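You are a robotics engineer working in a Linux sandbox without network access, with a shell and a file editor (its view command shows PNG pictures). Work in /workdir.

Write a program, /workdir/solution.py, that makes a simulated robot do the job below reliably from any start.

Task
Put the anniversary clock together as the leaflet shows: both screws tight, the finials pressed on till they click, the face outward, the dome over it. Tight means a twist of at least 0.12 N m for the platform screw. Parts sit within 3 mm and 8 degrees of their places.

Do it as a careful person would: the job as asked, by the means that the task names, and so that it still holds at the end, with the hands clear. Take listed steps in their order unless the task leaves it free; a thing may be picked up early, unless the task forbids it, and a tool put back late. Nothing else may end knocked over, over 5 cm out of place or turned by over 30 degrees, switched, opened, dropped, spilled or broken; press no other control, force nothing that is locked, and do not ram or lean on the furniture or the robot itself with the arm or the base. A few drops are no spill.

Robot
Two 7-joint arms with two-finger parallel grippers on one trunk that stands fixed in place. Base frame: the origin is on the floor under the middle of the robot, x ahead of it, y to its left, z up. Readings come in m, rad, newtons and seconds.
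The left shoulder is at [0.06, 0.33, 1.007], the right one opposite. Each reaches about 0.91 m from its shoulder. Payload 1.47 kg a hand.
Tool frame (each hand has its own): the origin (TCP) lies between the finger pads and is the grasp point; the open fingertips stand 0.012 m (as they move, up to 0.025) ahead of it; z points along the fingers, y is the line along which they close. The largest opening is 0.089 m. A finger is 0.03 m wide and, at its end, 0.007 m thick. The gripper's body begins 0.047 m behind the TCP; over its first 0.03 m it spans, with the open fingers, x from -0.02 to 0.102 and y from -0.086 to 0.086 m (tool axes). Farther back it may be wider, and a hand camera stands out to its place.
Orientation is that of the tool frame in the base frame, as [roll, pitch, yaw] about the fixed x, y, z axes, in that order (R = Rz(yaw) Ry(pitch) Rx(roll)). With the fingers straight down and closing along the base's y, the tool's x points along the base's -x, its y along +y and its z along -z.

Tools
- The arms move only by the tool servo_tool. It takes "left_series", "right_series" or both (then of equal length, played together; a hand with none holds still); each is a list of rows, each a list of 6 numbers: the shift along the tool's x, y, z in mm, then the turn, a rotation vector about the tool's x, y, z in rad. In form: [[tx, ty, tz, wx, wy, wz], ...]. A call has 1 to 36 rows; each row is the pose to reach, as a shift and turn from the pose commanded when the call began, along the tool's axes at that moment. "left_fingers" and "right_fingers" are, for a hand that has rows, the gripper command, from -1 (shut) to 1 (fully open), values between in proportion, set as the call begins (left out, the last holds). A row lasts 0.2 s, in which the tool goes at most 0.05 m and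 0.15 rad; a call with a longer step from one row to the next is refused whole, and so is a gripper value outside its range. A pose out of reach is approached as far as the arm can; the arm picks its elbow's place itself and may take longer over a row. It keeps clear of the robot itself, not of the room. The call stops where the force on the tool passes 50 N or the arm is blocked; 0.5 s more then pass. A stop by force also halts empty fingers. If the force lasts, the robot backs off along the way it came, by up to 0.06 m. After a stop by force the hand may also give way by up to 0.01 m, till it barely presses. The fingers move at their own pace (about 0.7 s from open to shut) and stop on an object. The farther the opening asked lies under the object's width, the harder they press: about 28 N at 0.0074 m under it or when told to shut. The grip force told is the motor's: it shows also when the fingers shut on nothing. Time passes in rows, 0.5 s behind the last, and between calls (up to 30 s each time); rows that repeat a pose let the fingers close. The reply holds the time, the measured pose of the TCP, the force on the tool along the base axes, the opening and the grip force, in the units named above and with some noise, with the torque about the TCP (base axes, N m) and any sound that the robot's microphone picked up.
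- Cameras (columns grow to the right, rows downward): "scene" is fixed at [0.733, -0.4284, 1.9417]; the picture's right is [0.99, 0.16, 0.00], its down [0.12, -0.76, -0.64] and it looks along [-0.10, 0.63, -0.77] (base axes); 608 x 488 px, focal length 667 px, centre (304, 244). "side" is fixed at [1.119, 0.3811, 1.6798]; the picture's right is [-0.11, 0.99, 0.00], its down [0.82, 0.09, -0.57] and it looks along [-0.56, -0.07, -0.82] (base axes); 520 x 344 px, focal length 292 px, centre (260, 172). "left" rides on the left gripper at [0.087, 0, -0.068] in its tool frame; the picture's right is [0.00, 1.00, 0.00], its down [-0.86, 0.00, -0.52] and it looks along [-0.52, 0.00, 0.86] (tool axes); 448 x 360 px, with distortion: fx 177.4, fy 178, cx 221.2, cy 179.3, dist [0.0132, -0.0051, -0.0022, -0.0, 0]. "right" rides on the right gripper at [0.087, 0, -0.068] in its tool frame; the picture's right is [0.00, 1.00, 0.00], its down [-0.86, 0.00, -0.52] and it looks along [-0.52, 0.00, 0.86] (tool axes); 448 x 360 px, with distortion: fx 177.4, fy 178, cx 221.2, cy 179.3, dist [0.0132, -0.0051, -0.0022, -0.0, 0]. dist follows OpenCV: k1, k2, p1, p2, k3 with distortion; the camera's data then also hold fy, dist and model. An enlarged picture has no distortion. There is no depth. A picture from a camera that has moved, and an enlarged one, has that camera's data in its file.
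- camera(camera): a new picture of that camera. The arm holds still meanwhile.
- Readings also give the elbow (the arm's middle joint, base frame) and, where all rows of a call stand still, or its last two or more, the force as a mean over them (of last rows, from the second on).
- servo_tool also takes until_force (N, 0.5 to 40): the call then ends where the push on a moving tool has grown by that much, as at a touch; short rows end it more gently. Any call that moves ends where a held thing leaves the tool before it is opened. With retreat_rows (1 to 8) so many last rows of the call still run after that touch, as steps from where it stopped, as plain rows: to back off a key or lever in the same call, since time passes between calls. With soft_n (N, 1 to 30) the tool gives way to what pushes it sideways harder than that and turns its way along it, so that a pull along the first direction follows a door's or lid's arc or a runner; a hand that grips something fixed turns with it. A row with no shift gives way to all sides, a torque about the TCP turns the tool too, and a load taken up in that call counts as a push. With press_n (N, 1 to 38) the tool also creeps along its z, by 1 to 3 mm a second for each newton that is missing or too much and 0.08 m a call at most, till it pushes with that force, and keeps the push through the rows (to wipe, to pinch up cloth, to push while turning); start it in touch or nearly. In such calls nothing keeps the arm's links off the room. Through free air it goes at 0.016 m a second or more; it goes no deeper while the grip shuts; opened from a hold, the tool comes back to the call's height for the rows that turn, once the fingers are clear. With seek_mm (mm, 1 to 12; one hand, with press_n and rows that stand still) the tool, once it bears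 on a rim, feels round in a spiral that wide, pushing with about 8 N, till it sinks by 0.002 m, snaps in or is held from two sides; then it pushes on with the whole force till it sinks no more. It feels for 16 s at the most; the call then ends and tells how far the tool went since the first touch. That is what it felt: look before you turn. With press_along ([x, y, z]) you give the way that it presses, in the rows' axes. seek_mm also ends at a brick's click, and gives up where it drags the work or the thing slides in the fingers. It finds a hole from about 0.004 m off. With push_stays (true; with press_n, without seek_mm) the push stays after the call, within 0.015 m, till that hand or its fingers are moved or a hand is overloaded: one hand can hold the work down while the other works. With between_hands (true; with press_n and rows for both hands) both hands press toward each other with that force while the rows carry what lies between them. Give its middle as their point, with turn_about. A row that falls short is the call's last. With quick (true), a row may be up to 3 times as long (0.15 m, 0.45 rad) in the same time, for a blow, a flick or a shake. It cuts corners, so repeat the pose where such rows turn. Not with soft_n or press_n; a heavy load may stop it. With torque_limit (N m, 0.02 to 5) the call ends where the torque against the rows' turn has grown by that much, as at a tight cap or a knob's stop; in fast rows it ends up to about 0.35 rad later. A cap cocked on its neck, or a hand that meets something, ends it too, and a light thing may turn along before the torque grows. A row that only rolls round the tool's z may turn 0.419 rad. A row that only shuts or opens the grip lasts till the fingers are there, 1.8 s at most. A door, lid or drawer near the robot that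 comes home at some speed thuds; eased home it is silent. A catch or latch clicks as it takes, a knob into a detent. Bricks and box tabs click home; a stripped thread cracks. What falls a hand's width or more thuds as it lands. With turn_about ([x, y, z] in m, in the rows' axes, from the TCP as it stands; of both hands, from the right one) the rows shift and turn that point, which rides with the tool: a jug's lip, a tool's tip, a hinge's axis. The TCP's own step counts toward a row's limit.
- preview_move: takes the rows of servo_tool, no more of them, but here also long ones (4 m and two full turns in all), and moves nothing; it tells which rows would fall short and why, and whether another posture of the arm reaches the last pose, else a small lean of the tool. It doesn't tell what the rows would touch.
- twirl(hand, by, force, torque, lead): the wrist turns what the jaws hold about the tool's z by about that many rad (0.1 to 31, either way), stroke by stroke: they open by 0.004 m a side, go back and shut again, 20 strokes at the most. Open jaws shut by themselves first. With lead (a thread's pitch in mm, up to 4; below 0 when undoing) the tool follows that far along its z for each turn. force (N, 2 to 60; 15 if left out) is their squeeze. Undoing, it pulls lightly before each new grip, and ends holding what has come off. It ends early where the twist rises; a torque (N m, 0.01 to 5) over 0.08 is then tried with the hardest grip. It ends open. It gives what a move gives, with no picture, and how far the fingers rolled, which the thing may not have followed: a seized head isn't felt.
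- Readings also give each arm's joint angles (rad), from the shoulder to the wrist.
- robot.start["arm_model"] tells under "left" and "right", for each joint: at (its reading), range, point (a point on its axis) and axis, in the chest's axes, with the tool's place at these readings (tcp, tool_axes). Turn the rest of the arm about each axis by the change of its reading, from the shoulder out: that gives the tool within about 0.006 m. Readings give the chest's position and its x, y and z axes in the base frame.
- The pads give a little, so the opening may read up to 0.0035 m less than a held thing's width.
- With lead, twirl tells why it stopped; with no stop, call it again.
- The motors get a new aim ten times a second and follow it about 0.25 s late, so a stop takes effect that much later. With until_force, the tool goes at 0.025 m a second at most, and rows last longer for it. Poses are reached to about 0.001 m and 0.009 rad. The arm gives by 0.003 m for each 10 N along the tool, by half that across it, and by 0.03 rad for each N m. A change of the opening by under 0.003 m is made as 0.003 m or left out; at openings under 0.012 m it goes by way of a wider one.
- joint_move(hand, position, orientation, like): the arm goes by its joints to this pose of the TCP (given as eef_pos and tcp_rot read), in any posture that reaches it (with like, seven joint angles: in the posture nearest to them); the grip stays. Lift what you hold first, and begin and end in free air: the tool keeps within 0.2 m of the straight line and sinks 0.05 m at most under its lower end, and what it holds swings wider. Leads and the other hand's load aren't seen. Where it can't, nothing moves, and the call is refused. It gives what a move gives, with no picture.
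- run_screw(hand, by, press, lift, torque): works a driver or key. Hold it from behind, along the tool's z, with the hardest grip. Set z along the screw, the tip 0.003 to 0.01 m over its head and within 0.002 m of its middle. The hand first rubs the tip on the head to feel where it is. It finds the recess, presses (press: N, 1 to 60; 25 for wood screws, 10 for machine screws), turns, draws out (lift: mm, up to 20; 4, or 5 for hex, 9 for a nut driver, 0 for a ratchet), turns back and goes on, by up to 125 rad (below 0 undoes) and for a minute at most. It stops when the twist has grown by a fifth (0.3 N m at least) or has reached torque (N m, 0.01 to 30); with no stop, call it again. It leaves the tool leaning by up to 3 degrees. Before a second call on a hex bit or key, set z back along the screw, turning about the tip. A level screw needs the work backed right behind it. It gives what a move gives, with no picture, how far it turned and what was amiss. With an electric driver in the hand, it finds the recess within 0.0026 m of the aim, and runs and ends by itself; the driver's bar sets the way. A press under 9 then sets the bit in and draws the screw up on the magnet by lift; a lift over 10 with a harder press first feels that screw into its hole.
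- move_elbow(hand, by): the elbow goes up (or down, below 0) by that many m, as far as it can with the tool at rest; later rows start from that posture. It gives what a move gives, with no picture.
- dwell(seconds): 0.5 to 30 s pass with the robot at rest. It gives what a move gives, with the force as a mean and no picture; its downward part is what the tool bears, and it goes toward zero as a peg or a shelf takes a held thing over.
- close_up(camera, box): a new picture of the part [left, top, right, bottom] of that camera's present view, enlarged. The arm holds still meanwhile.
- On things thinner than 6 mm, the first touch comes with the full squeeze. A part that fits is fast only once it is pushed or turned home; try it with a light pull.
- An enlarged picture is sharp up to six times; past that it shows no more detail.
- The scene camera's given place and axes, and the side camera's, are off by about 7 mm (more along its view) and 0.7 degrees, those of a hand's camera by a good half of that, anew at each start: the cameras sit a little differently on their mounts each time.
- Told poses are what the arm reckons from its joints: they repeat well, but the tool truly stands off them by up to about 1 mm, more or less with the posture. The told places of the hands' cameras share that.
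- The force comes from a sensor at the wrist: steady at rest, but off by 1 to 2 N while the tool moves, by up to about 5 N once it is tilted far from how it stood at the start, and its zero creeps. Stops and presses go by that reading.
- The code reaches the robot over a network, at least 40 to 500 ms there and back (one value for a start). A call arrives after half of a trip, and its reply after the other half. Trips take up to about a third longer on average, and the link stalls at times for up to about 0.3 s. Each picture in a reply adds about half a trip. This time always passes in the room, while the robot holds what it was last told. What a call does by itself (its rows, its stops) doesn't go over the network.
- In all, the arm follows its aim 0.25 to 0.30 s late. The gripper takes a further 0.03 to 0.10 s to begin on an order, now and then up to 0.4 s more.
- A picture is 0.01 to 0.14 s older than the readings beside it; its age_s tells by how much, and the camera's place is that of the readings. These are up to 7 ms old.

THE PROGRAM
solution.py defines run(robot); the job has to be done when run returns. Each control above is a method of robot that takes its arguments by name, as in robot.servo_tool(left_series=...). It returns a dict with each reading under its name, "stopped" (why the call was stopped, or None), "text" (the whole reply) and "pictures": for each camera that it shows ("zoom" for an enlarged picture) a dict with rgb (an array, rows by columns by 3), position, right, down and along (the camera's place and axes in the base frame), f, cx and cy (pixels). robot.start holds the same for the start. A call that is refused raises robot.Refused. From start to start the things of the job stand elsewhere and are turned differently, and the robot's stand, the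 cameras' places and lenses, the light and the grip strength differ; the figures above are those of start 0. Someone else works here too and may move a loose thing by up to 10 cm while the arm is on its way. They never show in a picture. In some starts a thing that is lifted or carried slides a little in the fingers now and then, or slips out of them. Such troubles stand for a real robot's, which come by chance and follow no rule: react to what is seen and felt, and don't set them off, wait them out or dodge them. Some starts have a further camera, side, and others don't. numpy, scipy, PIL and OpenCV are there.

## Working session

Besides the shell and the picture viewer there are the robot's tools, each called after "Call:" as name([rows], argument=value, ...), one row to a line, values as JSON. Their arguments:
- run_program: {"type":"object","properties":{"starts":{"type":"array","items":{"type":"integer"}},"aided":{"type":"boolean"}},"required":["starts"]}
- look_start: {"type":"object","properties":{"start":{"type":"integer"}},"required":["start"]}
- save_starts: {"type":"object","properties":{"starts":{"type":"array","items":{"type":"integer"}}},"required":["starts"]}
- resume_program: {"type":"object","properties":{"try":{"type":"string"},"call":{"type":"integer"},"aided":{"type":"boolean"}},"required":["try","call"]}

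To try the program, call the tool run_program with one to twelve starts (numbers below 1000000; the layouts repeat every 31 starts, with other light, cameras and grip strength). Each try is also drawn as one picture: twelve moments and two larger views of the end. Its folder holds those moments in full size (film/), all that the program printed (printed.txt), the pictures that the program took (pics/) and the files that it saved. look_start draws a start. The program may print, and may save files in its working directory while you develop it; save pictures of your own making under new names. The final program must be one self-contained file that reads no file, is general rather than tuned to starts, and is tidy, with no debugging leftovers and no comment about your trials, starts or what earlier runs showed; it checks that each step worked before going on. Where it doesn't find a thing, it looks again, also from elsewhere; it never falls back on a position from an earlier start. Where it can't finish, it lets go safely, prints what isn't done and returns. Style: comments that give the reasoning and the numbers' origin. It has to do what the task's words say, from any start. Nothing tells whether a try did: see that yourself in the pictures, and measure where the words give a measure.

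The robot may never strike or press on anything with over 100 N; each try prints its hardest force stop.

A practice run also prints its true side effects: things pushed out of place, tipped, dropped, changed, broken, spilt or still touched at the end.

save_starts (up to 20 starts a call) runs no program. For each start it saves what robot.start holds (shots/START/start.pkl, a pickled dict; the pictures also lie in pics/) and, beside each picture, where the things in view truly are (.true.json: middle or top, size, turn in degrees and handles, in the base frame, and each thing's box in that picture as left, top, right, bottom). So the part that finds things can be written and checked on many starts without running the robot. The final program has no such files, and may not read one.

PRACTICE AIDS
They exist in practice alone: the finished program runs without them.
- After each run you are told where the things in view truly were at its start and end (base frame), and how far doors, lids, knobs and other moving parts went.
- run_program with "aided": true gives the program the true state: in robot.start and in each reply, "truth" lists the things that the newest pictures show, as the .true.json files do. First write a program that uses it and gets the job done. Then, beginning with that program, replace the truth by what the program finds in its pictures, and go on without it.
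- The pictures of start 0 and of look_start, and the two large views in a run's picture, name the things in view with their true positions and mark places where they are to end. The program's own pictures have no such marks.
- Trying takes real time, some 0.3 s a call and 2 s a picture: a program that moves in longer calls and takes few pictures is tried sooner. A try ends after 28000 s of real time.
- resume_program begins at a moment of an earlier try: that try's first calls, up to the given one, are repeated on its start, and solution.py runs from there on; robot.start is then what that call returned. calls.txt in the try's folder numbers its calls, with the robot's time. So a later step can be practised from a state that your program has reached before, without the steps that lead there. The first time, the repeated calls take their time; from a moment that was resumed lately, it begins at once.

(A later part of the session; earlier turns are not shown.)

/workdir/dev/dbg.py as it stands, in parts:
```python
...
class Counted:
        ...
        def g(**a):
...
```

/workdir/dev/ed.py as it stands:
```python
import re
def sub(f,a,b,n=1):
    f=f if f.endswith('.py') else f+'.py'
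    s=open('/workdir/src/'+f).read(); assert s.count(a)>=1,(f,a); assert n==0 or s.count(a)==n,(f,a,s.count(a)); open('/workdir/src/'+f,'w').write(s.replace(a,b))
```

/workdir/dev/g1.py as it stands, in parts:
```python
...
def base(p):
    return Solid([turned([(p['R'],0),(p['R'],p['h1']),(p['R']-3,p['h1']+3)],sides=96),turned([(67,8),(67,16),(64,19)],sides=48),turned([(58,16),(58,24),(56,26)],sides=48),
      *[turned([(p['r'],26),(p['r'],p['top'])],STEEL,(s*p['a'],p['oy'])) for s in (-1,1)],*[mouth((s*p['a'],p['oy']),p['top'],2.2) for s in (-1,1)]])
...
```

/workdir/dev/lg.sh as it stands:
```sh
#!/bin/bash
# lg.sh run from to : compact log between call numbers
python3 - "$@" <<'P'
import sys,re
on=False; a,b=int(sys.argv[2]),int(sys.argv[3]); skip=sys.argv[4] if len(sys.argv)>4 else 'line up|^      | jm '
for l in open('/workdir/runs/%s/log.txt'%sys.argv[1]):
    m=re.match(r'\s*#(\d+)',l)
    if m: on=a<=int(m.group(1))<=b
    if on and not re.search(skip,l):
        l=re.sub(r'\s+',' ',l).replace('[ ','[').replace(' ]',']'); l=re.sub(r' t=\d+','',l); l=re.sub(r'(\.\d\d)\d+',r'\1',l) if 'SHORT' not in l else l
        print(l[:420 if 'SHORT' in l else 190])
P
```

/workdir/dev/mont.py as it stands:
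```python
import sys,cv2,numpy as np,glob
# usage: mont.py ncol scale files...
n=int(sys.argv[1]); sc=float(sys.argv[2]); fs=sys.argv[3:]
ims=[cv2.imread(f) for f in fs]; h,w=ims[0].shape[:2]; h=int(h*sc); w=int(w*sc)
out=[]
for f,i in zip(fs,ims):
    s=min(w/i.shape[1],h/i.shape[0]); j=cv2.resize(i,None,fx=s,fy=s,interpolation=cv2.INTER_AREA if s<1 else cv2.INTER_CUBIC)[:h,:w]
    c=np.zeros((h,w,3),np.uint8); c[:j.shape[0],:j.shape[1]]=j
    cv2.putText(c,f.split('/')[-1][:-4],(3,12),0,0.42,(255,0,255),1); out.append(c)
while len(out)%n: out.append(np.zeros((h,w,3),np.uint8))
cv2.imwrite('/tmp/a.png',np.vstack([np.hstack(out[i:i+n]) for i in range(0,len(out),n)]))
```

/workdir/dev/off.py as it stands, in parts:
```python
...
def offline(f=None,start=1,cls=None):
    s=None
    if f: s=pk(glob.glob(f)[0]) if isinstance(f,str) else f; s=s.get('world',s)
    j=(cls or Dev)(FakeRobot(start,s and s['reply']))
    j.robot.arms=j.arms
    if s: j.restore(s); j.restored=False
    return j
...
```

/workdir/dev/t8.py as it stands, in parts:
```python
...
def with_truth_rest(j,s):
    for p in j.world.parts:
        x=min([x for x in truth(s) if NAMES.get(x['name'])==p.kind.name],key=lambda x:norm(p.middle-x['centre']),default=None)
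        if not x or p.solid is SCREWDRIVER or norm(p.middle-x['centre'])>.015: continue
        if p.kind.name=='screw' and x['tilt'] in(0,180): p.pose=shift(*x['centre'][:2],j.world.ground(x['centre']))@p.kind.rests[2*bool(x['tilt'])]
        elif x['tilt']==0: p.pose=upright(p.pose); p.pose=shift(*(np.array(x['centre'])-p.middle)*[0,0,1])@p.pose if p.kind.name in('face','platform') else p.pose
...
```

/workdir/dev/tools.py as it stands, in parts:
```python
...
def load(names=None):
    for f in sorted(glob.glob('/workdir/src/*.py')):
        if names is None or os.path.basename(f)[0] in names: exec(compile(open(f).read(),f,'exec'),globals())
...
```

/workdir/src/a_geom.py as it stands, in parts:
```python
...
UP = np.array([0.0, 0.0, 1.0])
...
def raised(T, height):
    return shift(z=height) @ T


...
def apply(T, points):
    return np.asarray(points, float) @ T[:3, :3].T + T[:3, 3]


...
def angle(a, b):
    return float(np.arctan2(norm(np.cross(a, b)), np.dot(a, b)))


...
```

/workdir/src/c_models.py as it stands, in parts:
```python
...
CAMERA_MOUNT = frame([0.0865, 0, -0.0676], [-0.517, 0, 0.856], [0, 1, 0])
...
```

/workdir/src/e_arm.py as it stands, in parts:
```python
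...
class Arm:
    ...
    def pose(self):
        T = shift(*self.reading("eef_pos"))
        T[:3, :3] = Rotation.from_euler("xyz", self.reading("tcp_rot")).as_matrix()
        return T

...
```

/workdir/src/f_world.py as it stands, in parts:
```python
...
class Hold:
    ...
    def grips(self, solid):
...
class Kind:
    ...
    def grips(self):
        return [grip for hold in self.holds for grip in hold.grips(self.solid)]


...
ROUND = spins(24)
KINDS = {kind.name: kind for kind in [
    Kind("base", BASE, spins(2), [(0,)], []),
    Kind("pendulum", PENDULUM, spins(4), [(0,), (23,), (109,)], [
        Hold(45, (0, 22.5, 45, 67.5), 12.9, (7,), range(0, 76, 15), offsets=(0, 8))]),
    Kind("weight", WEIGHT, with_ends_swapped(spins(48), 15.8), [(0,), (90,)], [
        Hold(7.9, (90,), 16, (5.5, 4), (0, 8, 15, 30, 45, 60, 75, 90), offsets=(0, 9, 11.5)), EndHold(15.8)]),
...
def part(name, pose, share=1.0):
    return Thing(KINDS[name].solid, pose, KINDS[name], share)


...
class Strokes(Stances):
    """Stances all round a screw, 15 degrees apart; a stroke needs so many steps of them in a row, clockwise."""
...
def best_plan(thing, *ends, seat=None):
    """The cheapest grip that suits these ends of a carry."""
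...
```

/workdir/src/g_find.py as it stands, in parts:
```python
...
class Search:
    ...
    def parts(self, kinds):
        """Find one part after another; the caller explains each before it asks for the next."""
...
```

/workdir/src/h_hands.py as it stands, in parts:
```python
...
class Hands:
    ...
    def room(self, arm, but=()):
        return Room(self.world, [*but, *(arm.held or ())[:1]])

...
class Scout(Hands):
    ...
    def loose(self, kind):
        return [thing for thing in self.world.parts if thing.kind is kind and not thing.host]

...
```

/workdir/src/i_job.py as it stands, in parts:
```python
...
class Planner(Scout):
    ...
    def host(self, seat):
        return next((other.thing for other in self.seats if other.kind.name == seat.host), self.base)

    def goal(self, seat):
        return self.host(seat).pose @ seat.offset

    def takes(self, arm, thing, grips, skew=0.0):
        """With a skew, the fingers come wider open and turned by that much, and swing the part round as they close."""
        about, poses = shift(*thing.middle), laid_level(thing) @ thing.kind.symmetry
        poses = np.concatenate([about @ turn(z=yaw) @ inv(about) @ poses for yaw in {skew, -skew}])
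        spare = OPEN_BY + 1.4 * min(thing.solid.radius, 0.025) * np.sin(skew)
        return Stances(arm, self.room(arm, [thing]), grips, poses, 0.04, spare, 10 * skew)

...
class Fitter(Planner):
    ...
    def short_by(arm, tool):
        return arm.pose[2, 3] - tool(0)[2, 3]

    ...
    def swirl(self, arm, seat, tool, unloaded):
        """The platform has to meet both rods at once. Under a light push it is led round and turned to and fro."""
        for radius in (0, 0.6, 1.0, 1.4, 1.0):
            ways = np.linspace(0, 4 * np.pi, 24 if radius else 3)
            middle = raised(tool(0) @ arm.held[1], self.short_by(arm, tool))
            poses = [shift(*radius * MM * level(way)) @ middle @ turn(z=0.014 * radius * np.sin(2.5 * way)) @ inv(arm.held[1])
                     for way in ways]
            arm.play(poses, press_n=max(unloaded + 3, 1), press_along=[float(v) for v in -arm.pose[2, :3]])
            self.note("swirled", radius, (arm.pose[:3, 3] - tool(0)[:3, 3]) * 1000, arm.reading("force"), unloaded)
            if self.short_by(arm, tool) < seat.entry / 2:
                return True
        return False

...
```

```bash
cd /workdir; cat > /tmp/e.py <<'P'
exec(open('/workdir/dev/ed.py').read())
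sub('i_job','''        for radius in (0, 0.6, 1.0, 1.4, 1.0):
            ways = np.linspace(0, 4 * np.pi, 24 if radius else 3)
''','''        seated = max(seat.entry / 2, self.short_by(arm, tool) - 0.85 * seat.entry)
        for radius in (0.6, 1.0, 1.4, 1.0):
''')
sub('i_job','''                     for way in ways]''','''                     for way in np.linspace(0, 4 * np.pi, 24)]''')
sub('i_job','''            if self.short_by(arm, tool) < seat.entry / 2:''','''            if self.short_by(arm, tool) < seated:''')
P
python /tmp/e.py; cat dev/t8.py; ls dev/states; ls runs/049_start4/s0*.pkl runs/049_start16/s0*.pkl | tail -22
```

```text
# offline planning over saved survey states
import warnings; warnings.simplefilter('ignore')
exec(open('/workdir/dev/off.py').read()); VERBOSE=0
tilt=lambda T:np.degrees(angle(T[:3,2],UP))
class P(Dev):
    def note(j,*a): pass
    def examine(j,arm,thing):
        T=j.vantage(arm,thing.middle,thing.solid.radius); j.travel(arm,T,opening=FULL_OPENING); return []
    def pick(j,plan,views):
        j.last=plan; G=plan.taken@plan.grip.pose; j.travel(plan.arm,backed(G,.04),G,backed(G,.04),opening=plan.grip.width+plan.spare+.01); plan.arm.grip(plan.grip.width); plan.arm.held=plan.thing,inv(plan.grip.pose)
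    def carry(j,arm,pose,h):
        G=pose@inv(arm.held[1]); j.travel(arm,raised(G,h),G,raised(G,.04)); arm.held=None
    def set_down(j,arm,pose):
        p=j.last; th=p.thing; j.carry(arm,pose,.03)
        if th.solid is SCREWDRIVER and pose is p.taken: return
        print(' %s %s%.1f(t%.0f>%.0f h%.0f %s)'%(th.kind.name[:6],arm.name[0],p.cost,tilt(th.pose),tilt(pose),1000*(apply(pose,th.solid.points)[:,2].min()-j.world.ground(pose[:3,3])),(pose[:2,3]*1000).round()),end='')
        th.pose=pose; m=th.middle
        if th.solid is SCREW and 55<tilt(pose)<85: th.pose=shift(m[0],m[1],j.world.ground(m))@turn(z=azimuth(-pose[:3,2]))@th.kind.rests[1]
        elif th.solid is WEIGHT: th.pose=raised(pose,j.world.ground(m)-apply(pose,th.solid.points)[:,2].min())
    def insert(j,arm,seat):
        p=j.last; j.carry(arm,p.put,seat.clear+.025)
        if p.cost>3: print(' %s %s%.1f'%(seat.kind.name[:4],arm.name[0],p.cost),end='')
        p.thing.pose=p.put; p.thing.host=j.host(seat); seat.thing=p.thing
    def measure_host(j,*a): pass
    def aim_at(j,*a): pass
    def search_seats(j,*a): pass
    def press_home(j,seat): seat.snug=True
    def run_down(j,seat): seat.snug=True
    def drive(j,arm,seat,start):
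        if seat is j.screws[0]: print(' drv %s%.1f'%(arm.name[0],j.last.cost),end='')
        held=arm.held; j.carry(arm,start,.04); arm.held=held; seat.tight=True
_route=route
def route(arm,room,goal,opening):
    try: return _route(arm,room,goal,opening)
    except Trouble:
        print('\n  ROUTE',arm.name,'held',arm.held and arm.held[0].kind.name,[f.name for f in traceback.extract_stack()[-6:-2]])
        for T,q in((arm.pose,arm.reading('joint angles')),(goal,arm.posture(goal))):
            o=[]
            for h in np.arange(0,.3,.02):
                q=None if q is None else arm.solve(raised(T,h),q); o.append('%.0f%s'%(1000*room.free(arm,raised(T,h),opening),'x' if q is None else ''))
            print('   ',(T[:3,3]*1000).round(),'z',T[:3,2],'tw %.1f'%arm.twist(T),'q',arm.posture(T),' '.join(o))
        raise
def sim(j,skip=()):
    out=[]
    for words,act in iter(lambda:next(j.undone(),None),None):
        out.append(words)
        if out.count(words)>5: print(' LOOP',words,end=''); return
        try: act()
        except Trouble as t:
            for a in j.arms: a.held=None
            print(' **%s: %s**'%(words,t),end=''); pickle.dump(j.state(),open('/tmp/fail_%d_%s.pkl'%(s,words.split()[2]),'wb'))
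            if 'tighten' in words:
                for q in j.screws: q.tight=True
                continue
            if 'fit' not in words: return
            seat=act.args[0][0]; L=j.loose(seat.kind); th=L[0] if L else part(seat.kind.name,np.eye(4)); print((th.middle*1000).round(),'t%.0f'%tilt(th.pose),end='')
            th.pose=j.goal(seat); th.host=j.host(seat); seat.thing=th
def with_truth_rest(j,s):
    for p in j.world.parts:
        x=min([x for x in truth(s) if NAMES.get(x['name'])==p.kind.name],key=lambda x:norm(p.middle-x['centre']),default=None)
        if not x or p.solid is SCREWDRIVER or norm(p.middle-x['centre'])>.015: continue
        if p.kind.name=='screw' and x['tilt'] in(0,180): p.pose=shift(*x['centre'][:2],j.world.ground(x['centre']))@p.kind.rests[2*bool(x['tilt'])]
        elif x['tilt']==0: p.pose=upright(p.pose); p.pose=shift(*(np.array(x['centre'])-p.middle)*[0,0,1])@p.pose if p.kind.name in('face','platform') else p.pose
if __name__=='__main__':
  for s in map(int,sys.argv[1:]):
    j=offline('/workdir/dev/states/%d.pkl'%s,s,P); with_truth_rest(j,s); t0=time.time(); print(s,end=':'); sim(j); print('  %.0fs'%(time.time()-t0),flush=True)
0.pkl
1.pkl
11.pkl
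12.pkl
13.pkl
15.pkl
16.pkl
2.pkl
5.pkl
6.pkl
8.pkl
9.pkl
runs/049_start16/s0795_tightenthescrews.pkl
runs/049_start16/s0833_tightenthescrews.pkl
runs/049_start16/s0973_tightenthescrews.pkl
runs/049_start4/s0149_weight4.pkl
runs/049_start4/s0180_weight3.pkl
runs/049_start4/s0215_weight2.pkl
runs/049_start4/s0249_weight1.pkl
runs/049_start4/s0282_pillar2.pkl
runs/049_start4/s0317_pillar1.pkl
runs/049_start4/s0350_platform1.pkl
runs/049_start4/s0381_platform1.pkl
runs/049_start4/s0424_screw2.pkl
runs/049_start4/s0451_screw2.pkl
runs/049_start4/s0462_screw2.pkl
runs/049_start4/s0594_screw2.pkl
runs/049_start4/s0628_rundownscrew2.pkl
runs/049_start4/s0640_screw1.pkl
runs/049_start4/s0672_rundownscrew1.pkl
runs/049_start4/s0684_tightenthescrews.pkl
runs/049_start4/s0724_tightenthescrews.pkl
runs/049_start4/s0865_tightenthescrews.pkl
runs/049_start4/s0990_tightenthescrews.pkl
```

```bash
cd /workdir; export OMP_NUM_THREADS=1 OPENBLAS_NUM_THREADS=1; cat > dev/t9.py <<'P'
exec(open('/workdir/dev/t8.py').read().split("if __name__")[0])
def upto(j,name):
    for seat in j.seats:
        if seat.kind.name==name: break
        L=j.loose(seat.kind); th=L[0] if L else part(seat.kind.name,np.eye(4))
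        if not L: j.world.parts.append(th)
        th.pose=j.goal(seat); th.host=j.host(seat); seat.thing=th; seat.snug=True
if __name__=='__main__':
  G=KINDS['screwdriver'].grips; lean=lambda g:int(round(np.degrees(np.arccos(-g.pose[2,2]))*np.sign(g.pose[2,0])))
  Ls=sorted({lean(g) for g in G}); print(Ls)
  print([ '%.2f'%angle(apply([g for g in G if lean(g)==L][0].pose@CAMERA_MOUNT,[0,0,0]),UP) for L in Ls])
  for s in map(int,sys.argv[1:]):
    j=offline('/workdir/dev/states/%d.pkl'%s,s,P); with_truth_rest(j,s); upto(j,'movement'); d=j.loose(KINDS['screwdriver'])[0]
    print(s,'base',(j.base.pose[:2,3]*1000).round(),'drv',(d.middle*1000).round(),d.pose[:3,2].round(2))
    for arm in j.arms:
        a=[];b=[]
        for L in Ls:
            gs=[g for g in G if lean(g)==L]
            a.append(best_plan(d,j.takes(arm,d,gs)).cost)
            b.append(best_plan(d,*[Strokes(arm,j.room(arm,[d]),gs,raised(j.goal(q),.006)@ROUND,.012,0) for q in j.screws]).cost)
        if np.isfinite(a).any(): print('  ',arm.name[0],'take  ',' '.join('%4.1f'%x for x in a)); print('  ',arm.name[0],'stroke',' '.join('%4.1f'%x for x in b),flush=True)
P
(python dev/t9.py 0 1 2 5 6 8 > /tmp/o1 &  python dev/t9.py 9 11 12 13 15 16 > /tmp/o2; wait); cat /tmp/o1; tail -n +3 /tmp/o2
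```

```text
[-83, -75, -65, -55, -45, -35, -25, 25, 35, 45, 55, 65, 75, 83]
['1.56', '1.43', '1.28', '1.14', '1.02', '0.89', '0.77', '0.22', '0.11', '0.00', '0.11', '0.21', '0.32', '0.41']
0 base [452. 395.] drv [618. 246. 761.] [-0.61  0.78  0.13]
   l take    1.1  1.2  1.3  1.4  1.4  1.5  inf  inf  inf  inf  2.1  1.4  1.3  1.3
   l stroke  inf  inf  inf  inf  2.4  1.9  1.4  1.4  2.3  3.0  inf  inf  inf  inf
1 base [605.  30.] drv [ 590. -161.  761.] [0.   0.99 0.11]
   l take    2.6  3.0  1.8  1.5  inf  inf  inf  inf  inf  inf  inf  inf  inf  2.7
   l stroke  inf  inf  inf  inf  inf  inf  inf  0.7  0.9  inf  inf  2.3  inf  inf
   r take    2.7  3.1  2.0  1.8  inf  inf  inf  inf  inf  inf  inf  inf  inf  2.6
   r stroke  inf  inf  inf  inf  inf  inf  inf  0.7  0.9  inf  inf  inf  inf  inf
2 base [606. 125.] drv [ 624. -127.  762.] [0.33 0.94 0.11]
   l take    2.6  1.7  1.7  1.7  1.6  1.8  2.2  inf  inf  1.7  1.7  1.7  1.7  2.6
   l stroke  inf  inf  inf  inf  inf  inf  1.7  0.7  1.0  inf  inf  inf  inf  inf
   r take    1.3  1.5  1.8  3.3  inf  inf  inf  inf  inf  inf  3.1  1.6  1.3  1.2
   r stroke  inf  inf  inf  inf  inf  inf  inf  1.1  1.1  1.2  inf  inf  inf  inf
5 base [642.  78.] drv [ 590. -160.  761.] [0.02 0.99 0.16]
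   l take    1.7  1.4  1.3  1.3  1.4  1.4  1.6  inf  inf  1.5  1.4  1.4  1.5  1.8
   l stroke  inf  inf  inf  inf  inf  inf  inf  0.7  1.0  inf  inf  inf  inf  inf
   r take    1.2  1.3  1.5  1.6  1.8  2.0  2.5  inf  inf  1.7  1.5  1.4  1.2  1.2
   r stroke  inf  inf  inf  inf  inf  inf  inf  0.7  0.9  1.2  inf  inf  inf  inf
6 base [684.  76.] drv [ 590. -161.  761.] [0.01 0.99 0.12]
   l take    1.5  1.3  1.3  1.5  1.5  1.6  inf  inf  inf  1.6  1.6  1.4  1.4  1.6
   l stroke  inf  inf  inf  inf  inf  inf  inf  0.7  1.0  1.2  inf  inf  inf  inf
   r take    1.3  1.4  1.6  1.8  1.9  2.2  inf  inf  inf  1.8  1.7  1.5  1.3  1.2
   r stroke  inf  inf  inf  inf  inf  inf  inf  inf  inf  1.5  inf  inf  inf  inf
8 base [642. 108.] drv [ 589. -160.  760.] [0.02 0.99 0.13]
   l take    1.6  1.3  1.3  1.5  1.5  1.7  2.0  inf  inf  1.6  1.6  1.4  1.4  1.7
   l stroke  inf  inf  inf  inf  inf  inf  inf  0.7  0.9  inf  inf  2.3  inf  inf
   r take    1.3  1.4  1.6  1.8  1.9  2.2  2.9  inf  inf  1.8  1.7  1.5  1.3  1.3
   r stroke  inf  inf  inf  inf  inf  inf  inf  1.1  1.1  1.2  inf  inf  inf  inf
9 base [647.  76.] drv [ 590. -160.  761.] [0.02 0.99 0.14]
   l take    1.6  1.3  1.3  1.4  1.4  1.5  1.8  inf  inf  1.5  1.5  1.4  1.4  1.7
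   l stroke  inf  inf  inf  inf  inf  inf  inf  0.7  1.0  inf  inf  inf  inf  inf
   r take    1.3  1.3  1.5  1.7  1.9  2.1  2.7  inf  inf  1.8  1.6  1.4  1.3  1.2
   r stroke  inf  inf  inf  inf  inf  inf  inf  0.9  0.9  1.2  inf  inf  inf  inf
11 base [606.  70.] drv [ 593. -147.  761.] [-0.08  0.99  0.12]
   l take    1.4  1.2  1.3  1.5  1.5  inf  inf  inf  inf  inf  inf  inf  1.4  1.6
   l stroke  inf  inf  inf  inf  inf  inf  inf  0.7  1.0  inf  inf  2.5  inf  inf
   r take    1.3  1.4  1.6  1.8  1.9  inf  inf  inf  inf  inf  inf  inf  1.4  1.2
   r stroke  inf  inf  inf  inf  inf  inf  inf  0.7  0.9  1.2  inf  inf  inf  inf
12 base [656.  72.] drv [ 591. -160.  761.] [0.01 0.99 0.12]
   l take    1.6  1.4  1.4  1.5  1.5  1.8  inf  inf  inf  1.6  1.6  1.5  1.5  1.7
   l stroke  inf  inf  inf  inf  inf  inf  inf  0.7  0.9  inf  inf  inf  inf  inf
   r take    1.3  1.4  1.6  1.8  2.0  2.3  inf  inf  inf  1.9  1.7  1.6  1.4  1.3
   r stroke  inf  inf  inf  inf  inf  inf  inf  0.9  0.9  1.2  inf  inf  inf  inf
13 base [413. 445.] drv [600. 234. 761.] [-0.69  0.71  0.14]
   l take    1.2  1.2  1.3  1.5  1.5  inf  inf  inf  inf  1.6  1.6  1.5  1.5  1.6
   l stroke  inf  inf  inf  inf  2.4  1.9  1.4  2.0  inf  inf  inf  inf  inf  inf
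15 base [628.  98.] drv [ 620. -139.  762.] [0.05 0.99 0.12]
   l take    2.5  1.5  1.3  1.5  1.5  1.6  inf  inf  inf  inf  inf  1.4  1.6  2.6
   l stroke  inf  inf  inf  inf  inf  inf  inf  0.7  0.9  inf  inf  2.3  inf  inf
   r take    1.2  1.4  1.6  1.8  2.1  inf  inf  inf  inf  inf  inf  1.5  1.3  1.2
   r stroke  inf  inf  inf  inf  inf  inf  inf  1.1  1.1  1.2  inf  inf  inf  inf
16 base [672.  72.] drv [ 591. -159.  760.] [0.02 0.99 0.14]
   l take    1.7  1.3  1.3  1.5  1.5  1.7  2.0  inf  inf  1.6  1.6  1.4  1.4  1.8
   l stroke  inf  inf  inf  inf  inf  inf  inf  0.7  0.9  1.2  inf  inf  inf  inf
   r take    1.3  1.4  1.6  1.8  1.9  2.2  2.9  inf  inf  1.8  1.7  1.5  1.3  1.3
   r stroke  inf  inf  inf  inf  inf  inf  inf  1.2  1.1  1.2  inf  inf  inf  inf
```

```bash
cd /workdir
cat src/b_solid.py; python - <<'P'
import pickle
d=pickle.load(open('/workdir/shots/1/start.pkl','rb')); print(d['arm_model']['left']['range'])
P
```

```text
# ---------------------------------------------------------------- solids made of convex pieces

BRASS, STEEL, HOLE, BLACK, BLUE, WOOD, HEAD, DIAL, OTHER, NOTHING = range(10)


class Piece:
    """A convex solid of one stuff, from points in mm."""

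    def __init__(self, points, stuff):
        hull = ConvexHull(np.asarray(points, float) * MM)
        self.points = hull.points[hull.vertices]
        keep = np.unique(hull.equations.round(5), axis=0, return_index=True)[1]
        self.planes = hull.equations[keep]
        self.middle = (self.points.min(0) + self.points.max(0)) / 2
        self.radius = np.linalg.norm(self.points - self.middle, axis=1).max()
        self.stuff = stuff

    def entry(self, origin, rays):
        """How far along each ray it enters the piece (inf where it misses)."""
        out = np.full(len(rays), np.inf)
        to = self.middle - origin
        near = np.flatnonzero(to @ to - (rays @ to) ** 2 < self.radius ** 2)
        if len(near):
            slope = rays[near] @ self.planes[:, :3].T
            t = -(self.planes[:, :3] @ origin + self.planes[:, 3]) / np.where(slope == 0, 1e-12, slope)
            enter = np.where(slope < 0, t, -np.inf).max(1)
            leave = np.where(slope >= 0, t, np.inf).min(1)
            out[near] = np.where((enter < leave) & (enter > 0), enter, np.inf)
        return out

    def distance(self, points):
        """Distance of points from the piece, negative inside (a little short off its corners)."""
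        return (points @ self.planes[:, :3].T + self.planes[:, 3]).max(1)


def turned(profile, stuff=BRASS, at=(0, 0), sides=24):
    """A convex turned piece from (radius, height) pairs."""
    a = np.arange(sides) * 2 * np.pi / sides
    return Piece([(at[0] + r * np.cos(t), at[1] + r * np.sin(t), z) for r, z in profile for t in a], stuff)


def block(x, y, z, stuff=BRASS, yaw=0.0):
    """A box; a single number for an extent means from minus to plus that."""
    spans = [(-s, s) if np.isscalar(s) else s for s in (x, y, z)]
    return Piece(apply(turn(z=yaw), list(itertools.product(*spans))), stuff)


def pin(at, foot, top, radius=1.8):
    return turned([(radius, foot), (radius, top - 0.7), (radius - 0.7, top)], STEEL, at, 16)


def mouth(at, z, radius):
    """The dark opening of a hole: a film on the face at height z."""
    return turned([(radius, z - 0.04), (radius, z + 0.04)], HOLE, at, 16)


def thinned(points, spacing):
    """One point for each cube of that size."""
    return points[np.unique(np.floor(points / spacing).astype(np.int64) @ [1, 10 ** 5, 10 ** 10], return_index=True)[1]]


def skin(piece, spacing):
    """Points all over a piece's surface."""
    out = [piece.points]
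    for a, b, c in piece.points[ConvexHull(piece.points).simplices]:
        n = int(max(norm(a - b), norm(b - c), norm(c - a)) / spacing * 1.4) + 1
        i, j = np.triu_indices(n + 1)
        out.append(a + np.outer(i, b - a) / n + np.outer(n - j, c - a) / n)
    return thinned(np.vstack(out), spacing)


class Solid:
    """Pieces that show in a picture, and clear ones that are only in the way."""

    def __init__(self, pieces, clear=(), spacing=2 * MM):
        self.pieces, self.clear, self.spacing = list(pieces), list(clear), spacing
        self.points = np.vstack([p.points for p in self.pieces + self.clear])
        self.low, self.high = self.points.min(0), self.points.max(0)
        self.middle = (self.low + self.high) / 2
        self.radius = np.linalg.norm(self.points - self.middle, axis=1).max()

    def cloud(self):
        bulk = [p for p in self.pieces + self.clear if p.stuff != HOLE]
        return thinned(np.vstack([skin(p, self.spacing) for p in bulk]), self.spacing)


[[-3.05433, 3.05433], [-2.02458, 2.05949], [-3.05433, 3.05433], [-0.05236, 3.15905], [-3.05433, 3.05433], [-1.65806, 3.10669], [-3.05433, 3.05433]]
```

```bash
cd /workdir; dev/lg.sh 049_start4 684 730 '^      | jm |line up'; ls runs/049_start4/n07[0-2]*.jpg runs/049_start4/n069*.jpg; python dev/mont.py 3 1 runs/049_start4/n069*examine*.jpg runs/049_start4/n0[67]*lastlook_screwd*.jpg 2>/dev/null
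```

```text
#684 step tighten the screws 
#684 plan driver left 2.35 [-47.74 0. 77.11 0. 2356.19 0.] 
#694 examine screwdriver [554.7 -53.4 761.] tilt 82.7 0.63 
#694 plan driver left 2.17 [-47.74 0. 77.11 0. 2356.19 0.] 
#700 last look screwdriver [554.7 -53.5 761.] tilt 83.4 0.60 0.46 
#703 grip screwdriver 0.03 0.03 [-0.01 0.25 -0.55 -0.32 5. 1.67] 
#709 in hand screwdriver [660.9 135.7 897.9] tilt 0.2 0.43 [-0.2 -0.07 0.55 -0.4 -0.9 -0.41] 
#711 host base [668.2 176.6 787.8] tilt 0.1 0.94 [0.15 0.64 0.17 -0.04 -0.03 0.] 
#714 blade bit [659.9 135.7 858.9] tilt 0.2 0.0 [0. 0. 0.] 
TROUBLE the driver's blade is not where it should be ['work', 'tighten', 'drive', 'sight_blade'] 
#720 set down True [0.48 -0.26 -0.3] 
#724 step tighten the screws 
runs/049_start4/n0694_examine_screwdriver0.jpg
runs/049_start4/n0694_examine_screwdriver1.jpg
runs/049_start4/n0700_lastlook_screwdriver0.jpg
runs/049_start4/n0709_inhand_screwdriver0.jpg
runs/049_start4/n0711_host_base0.jpg
runs/049_start4/n0714_blade_bit0.jpg
```

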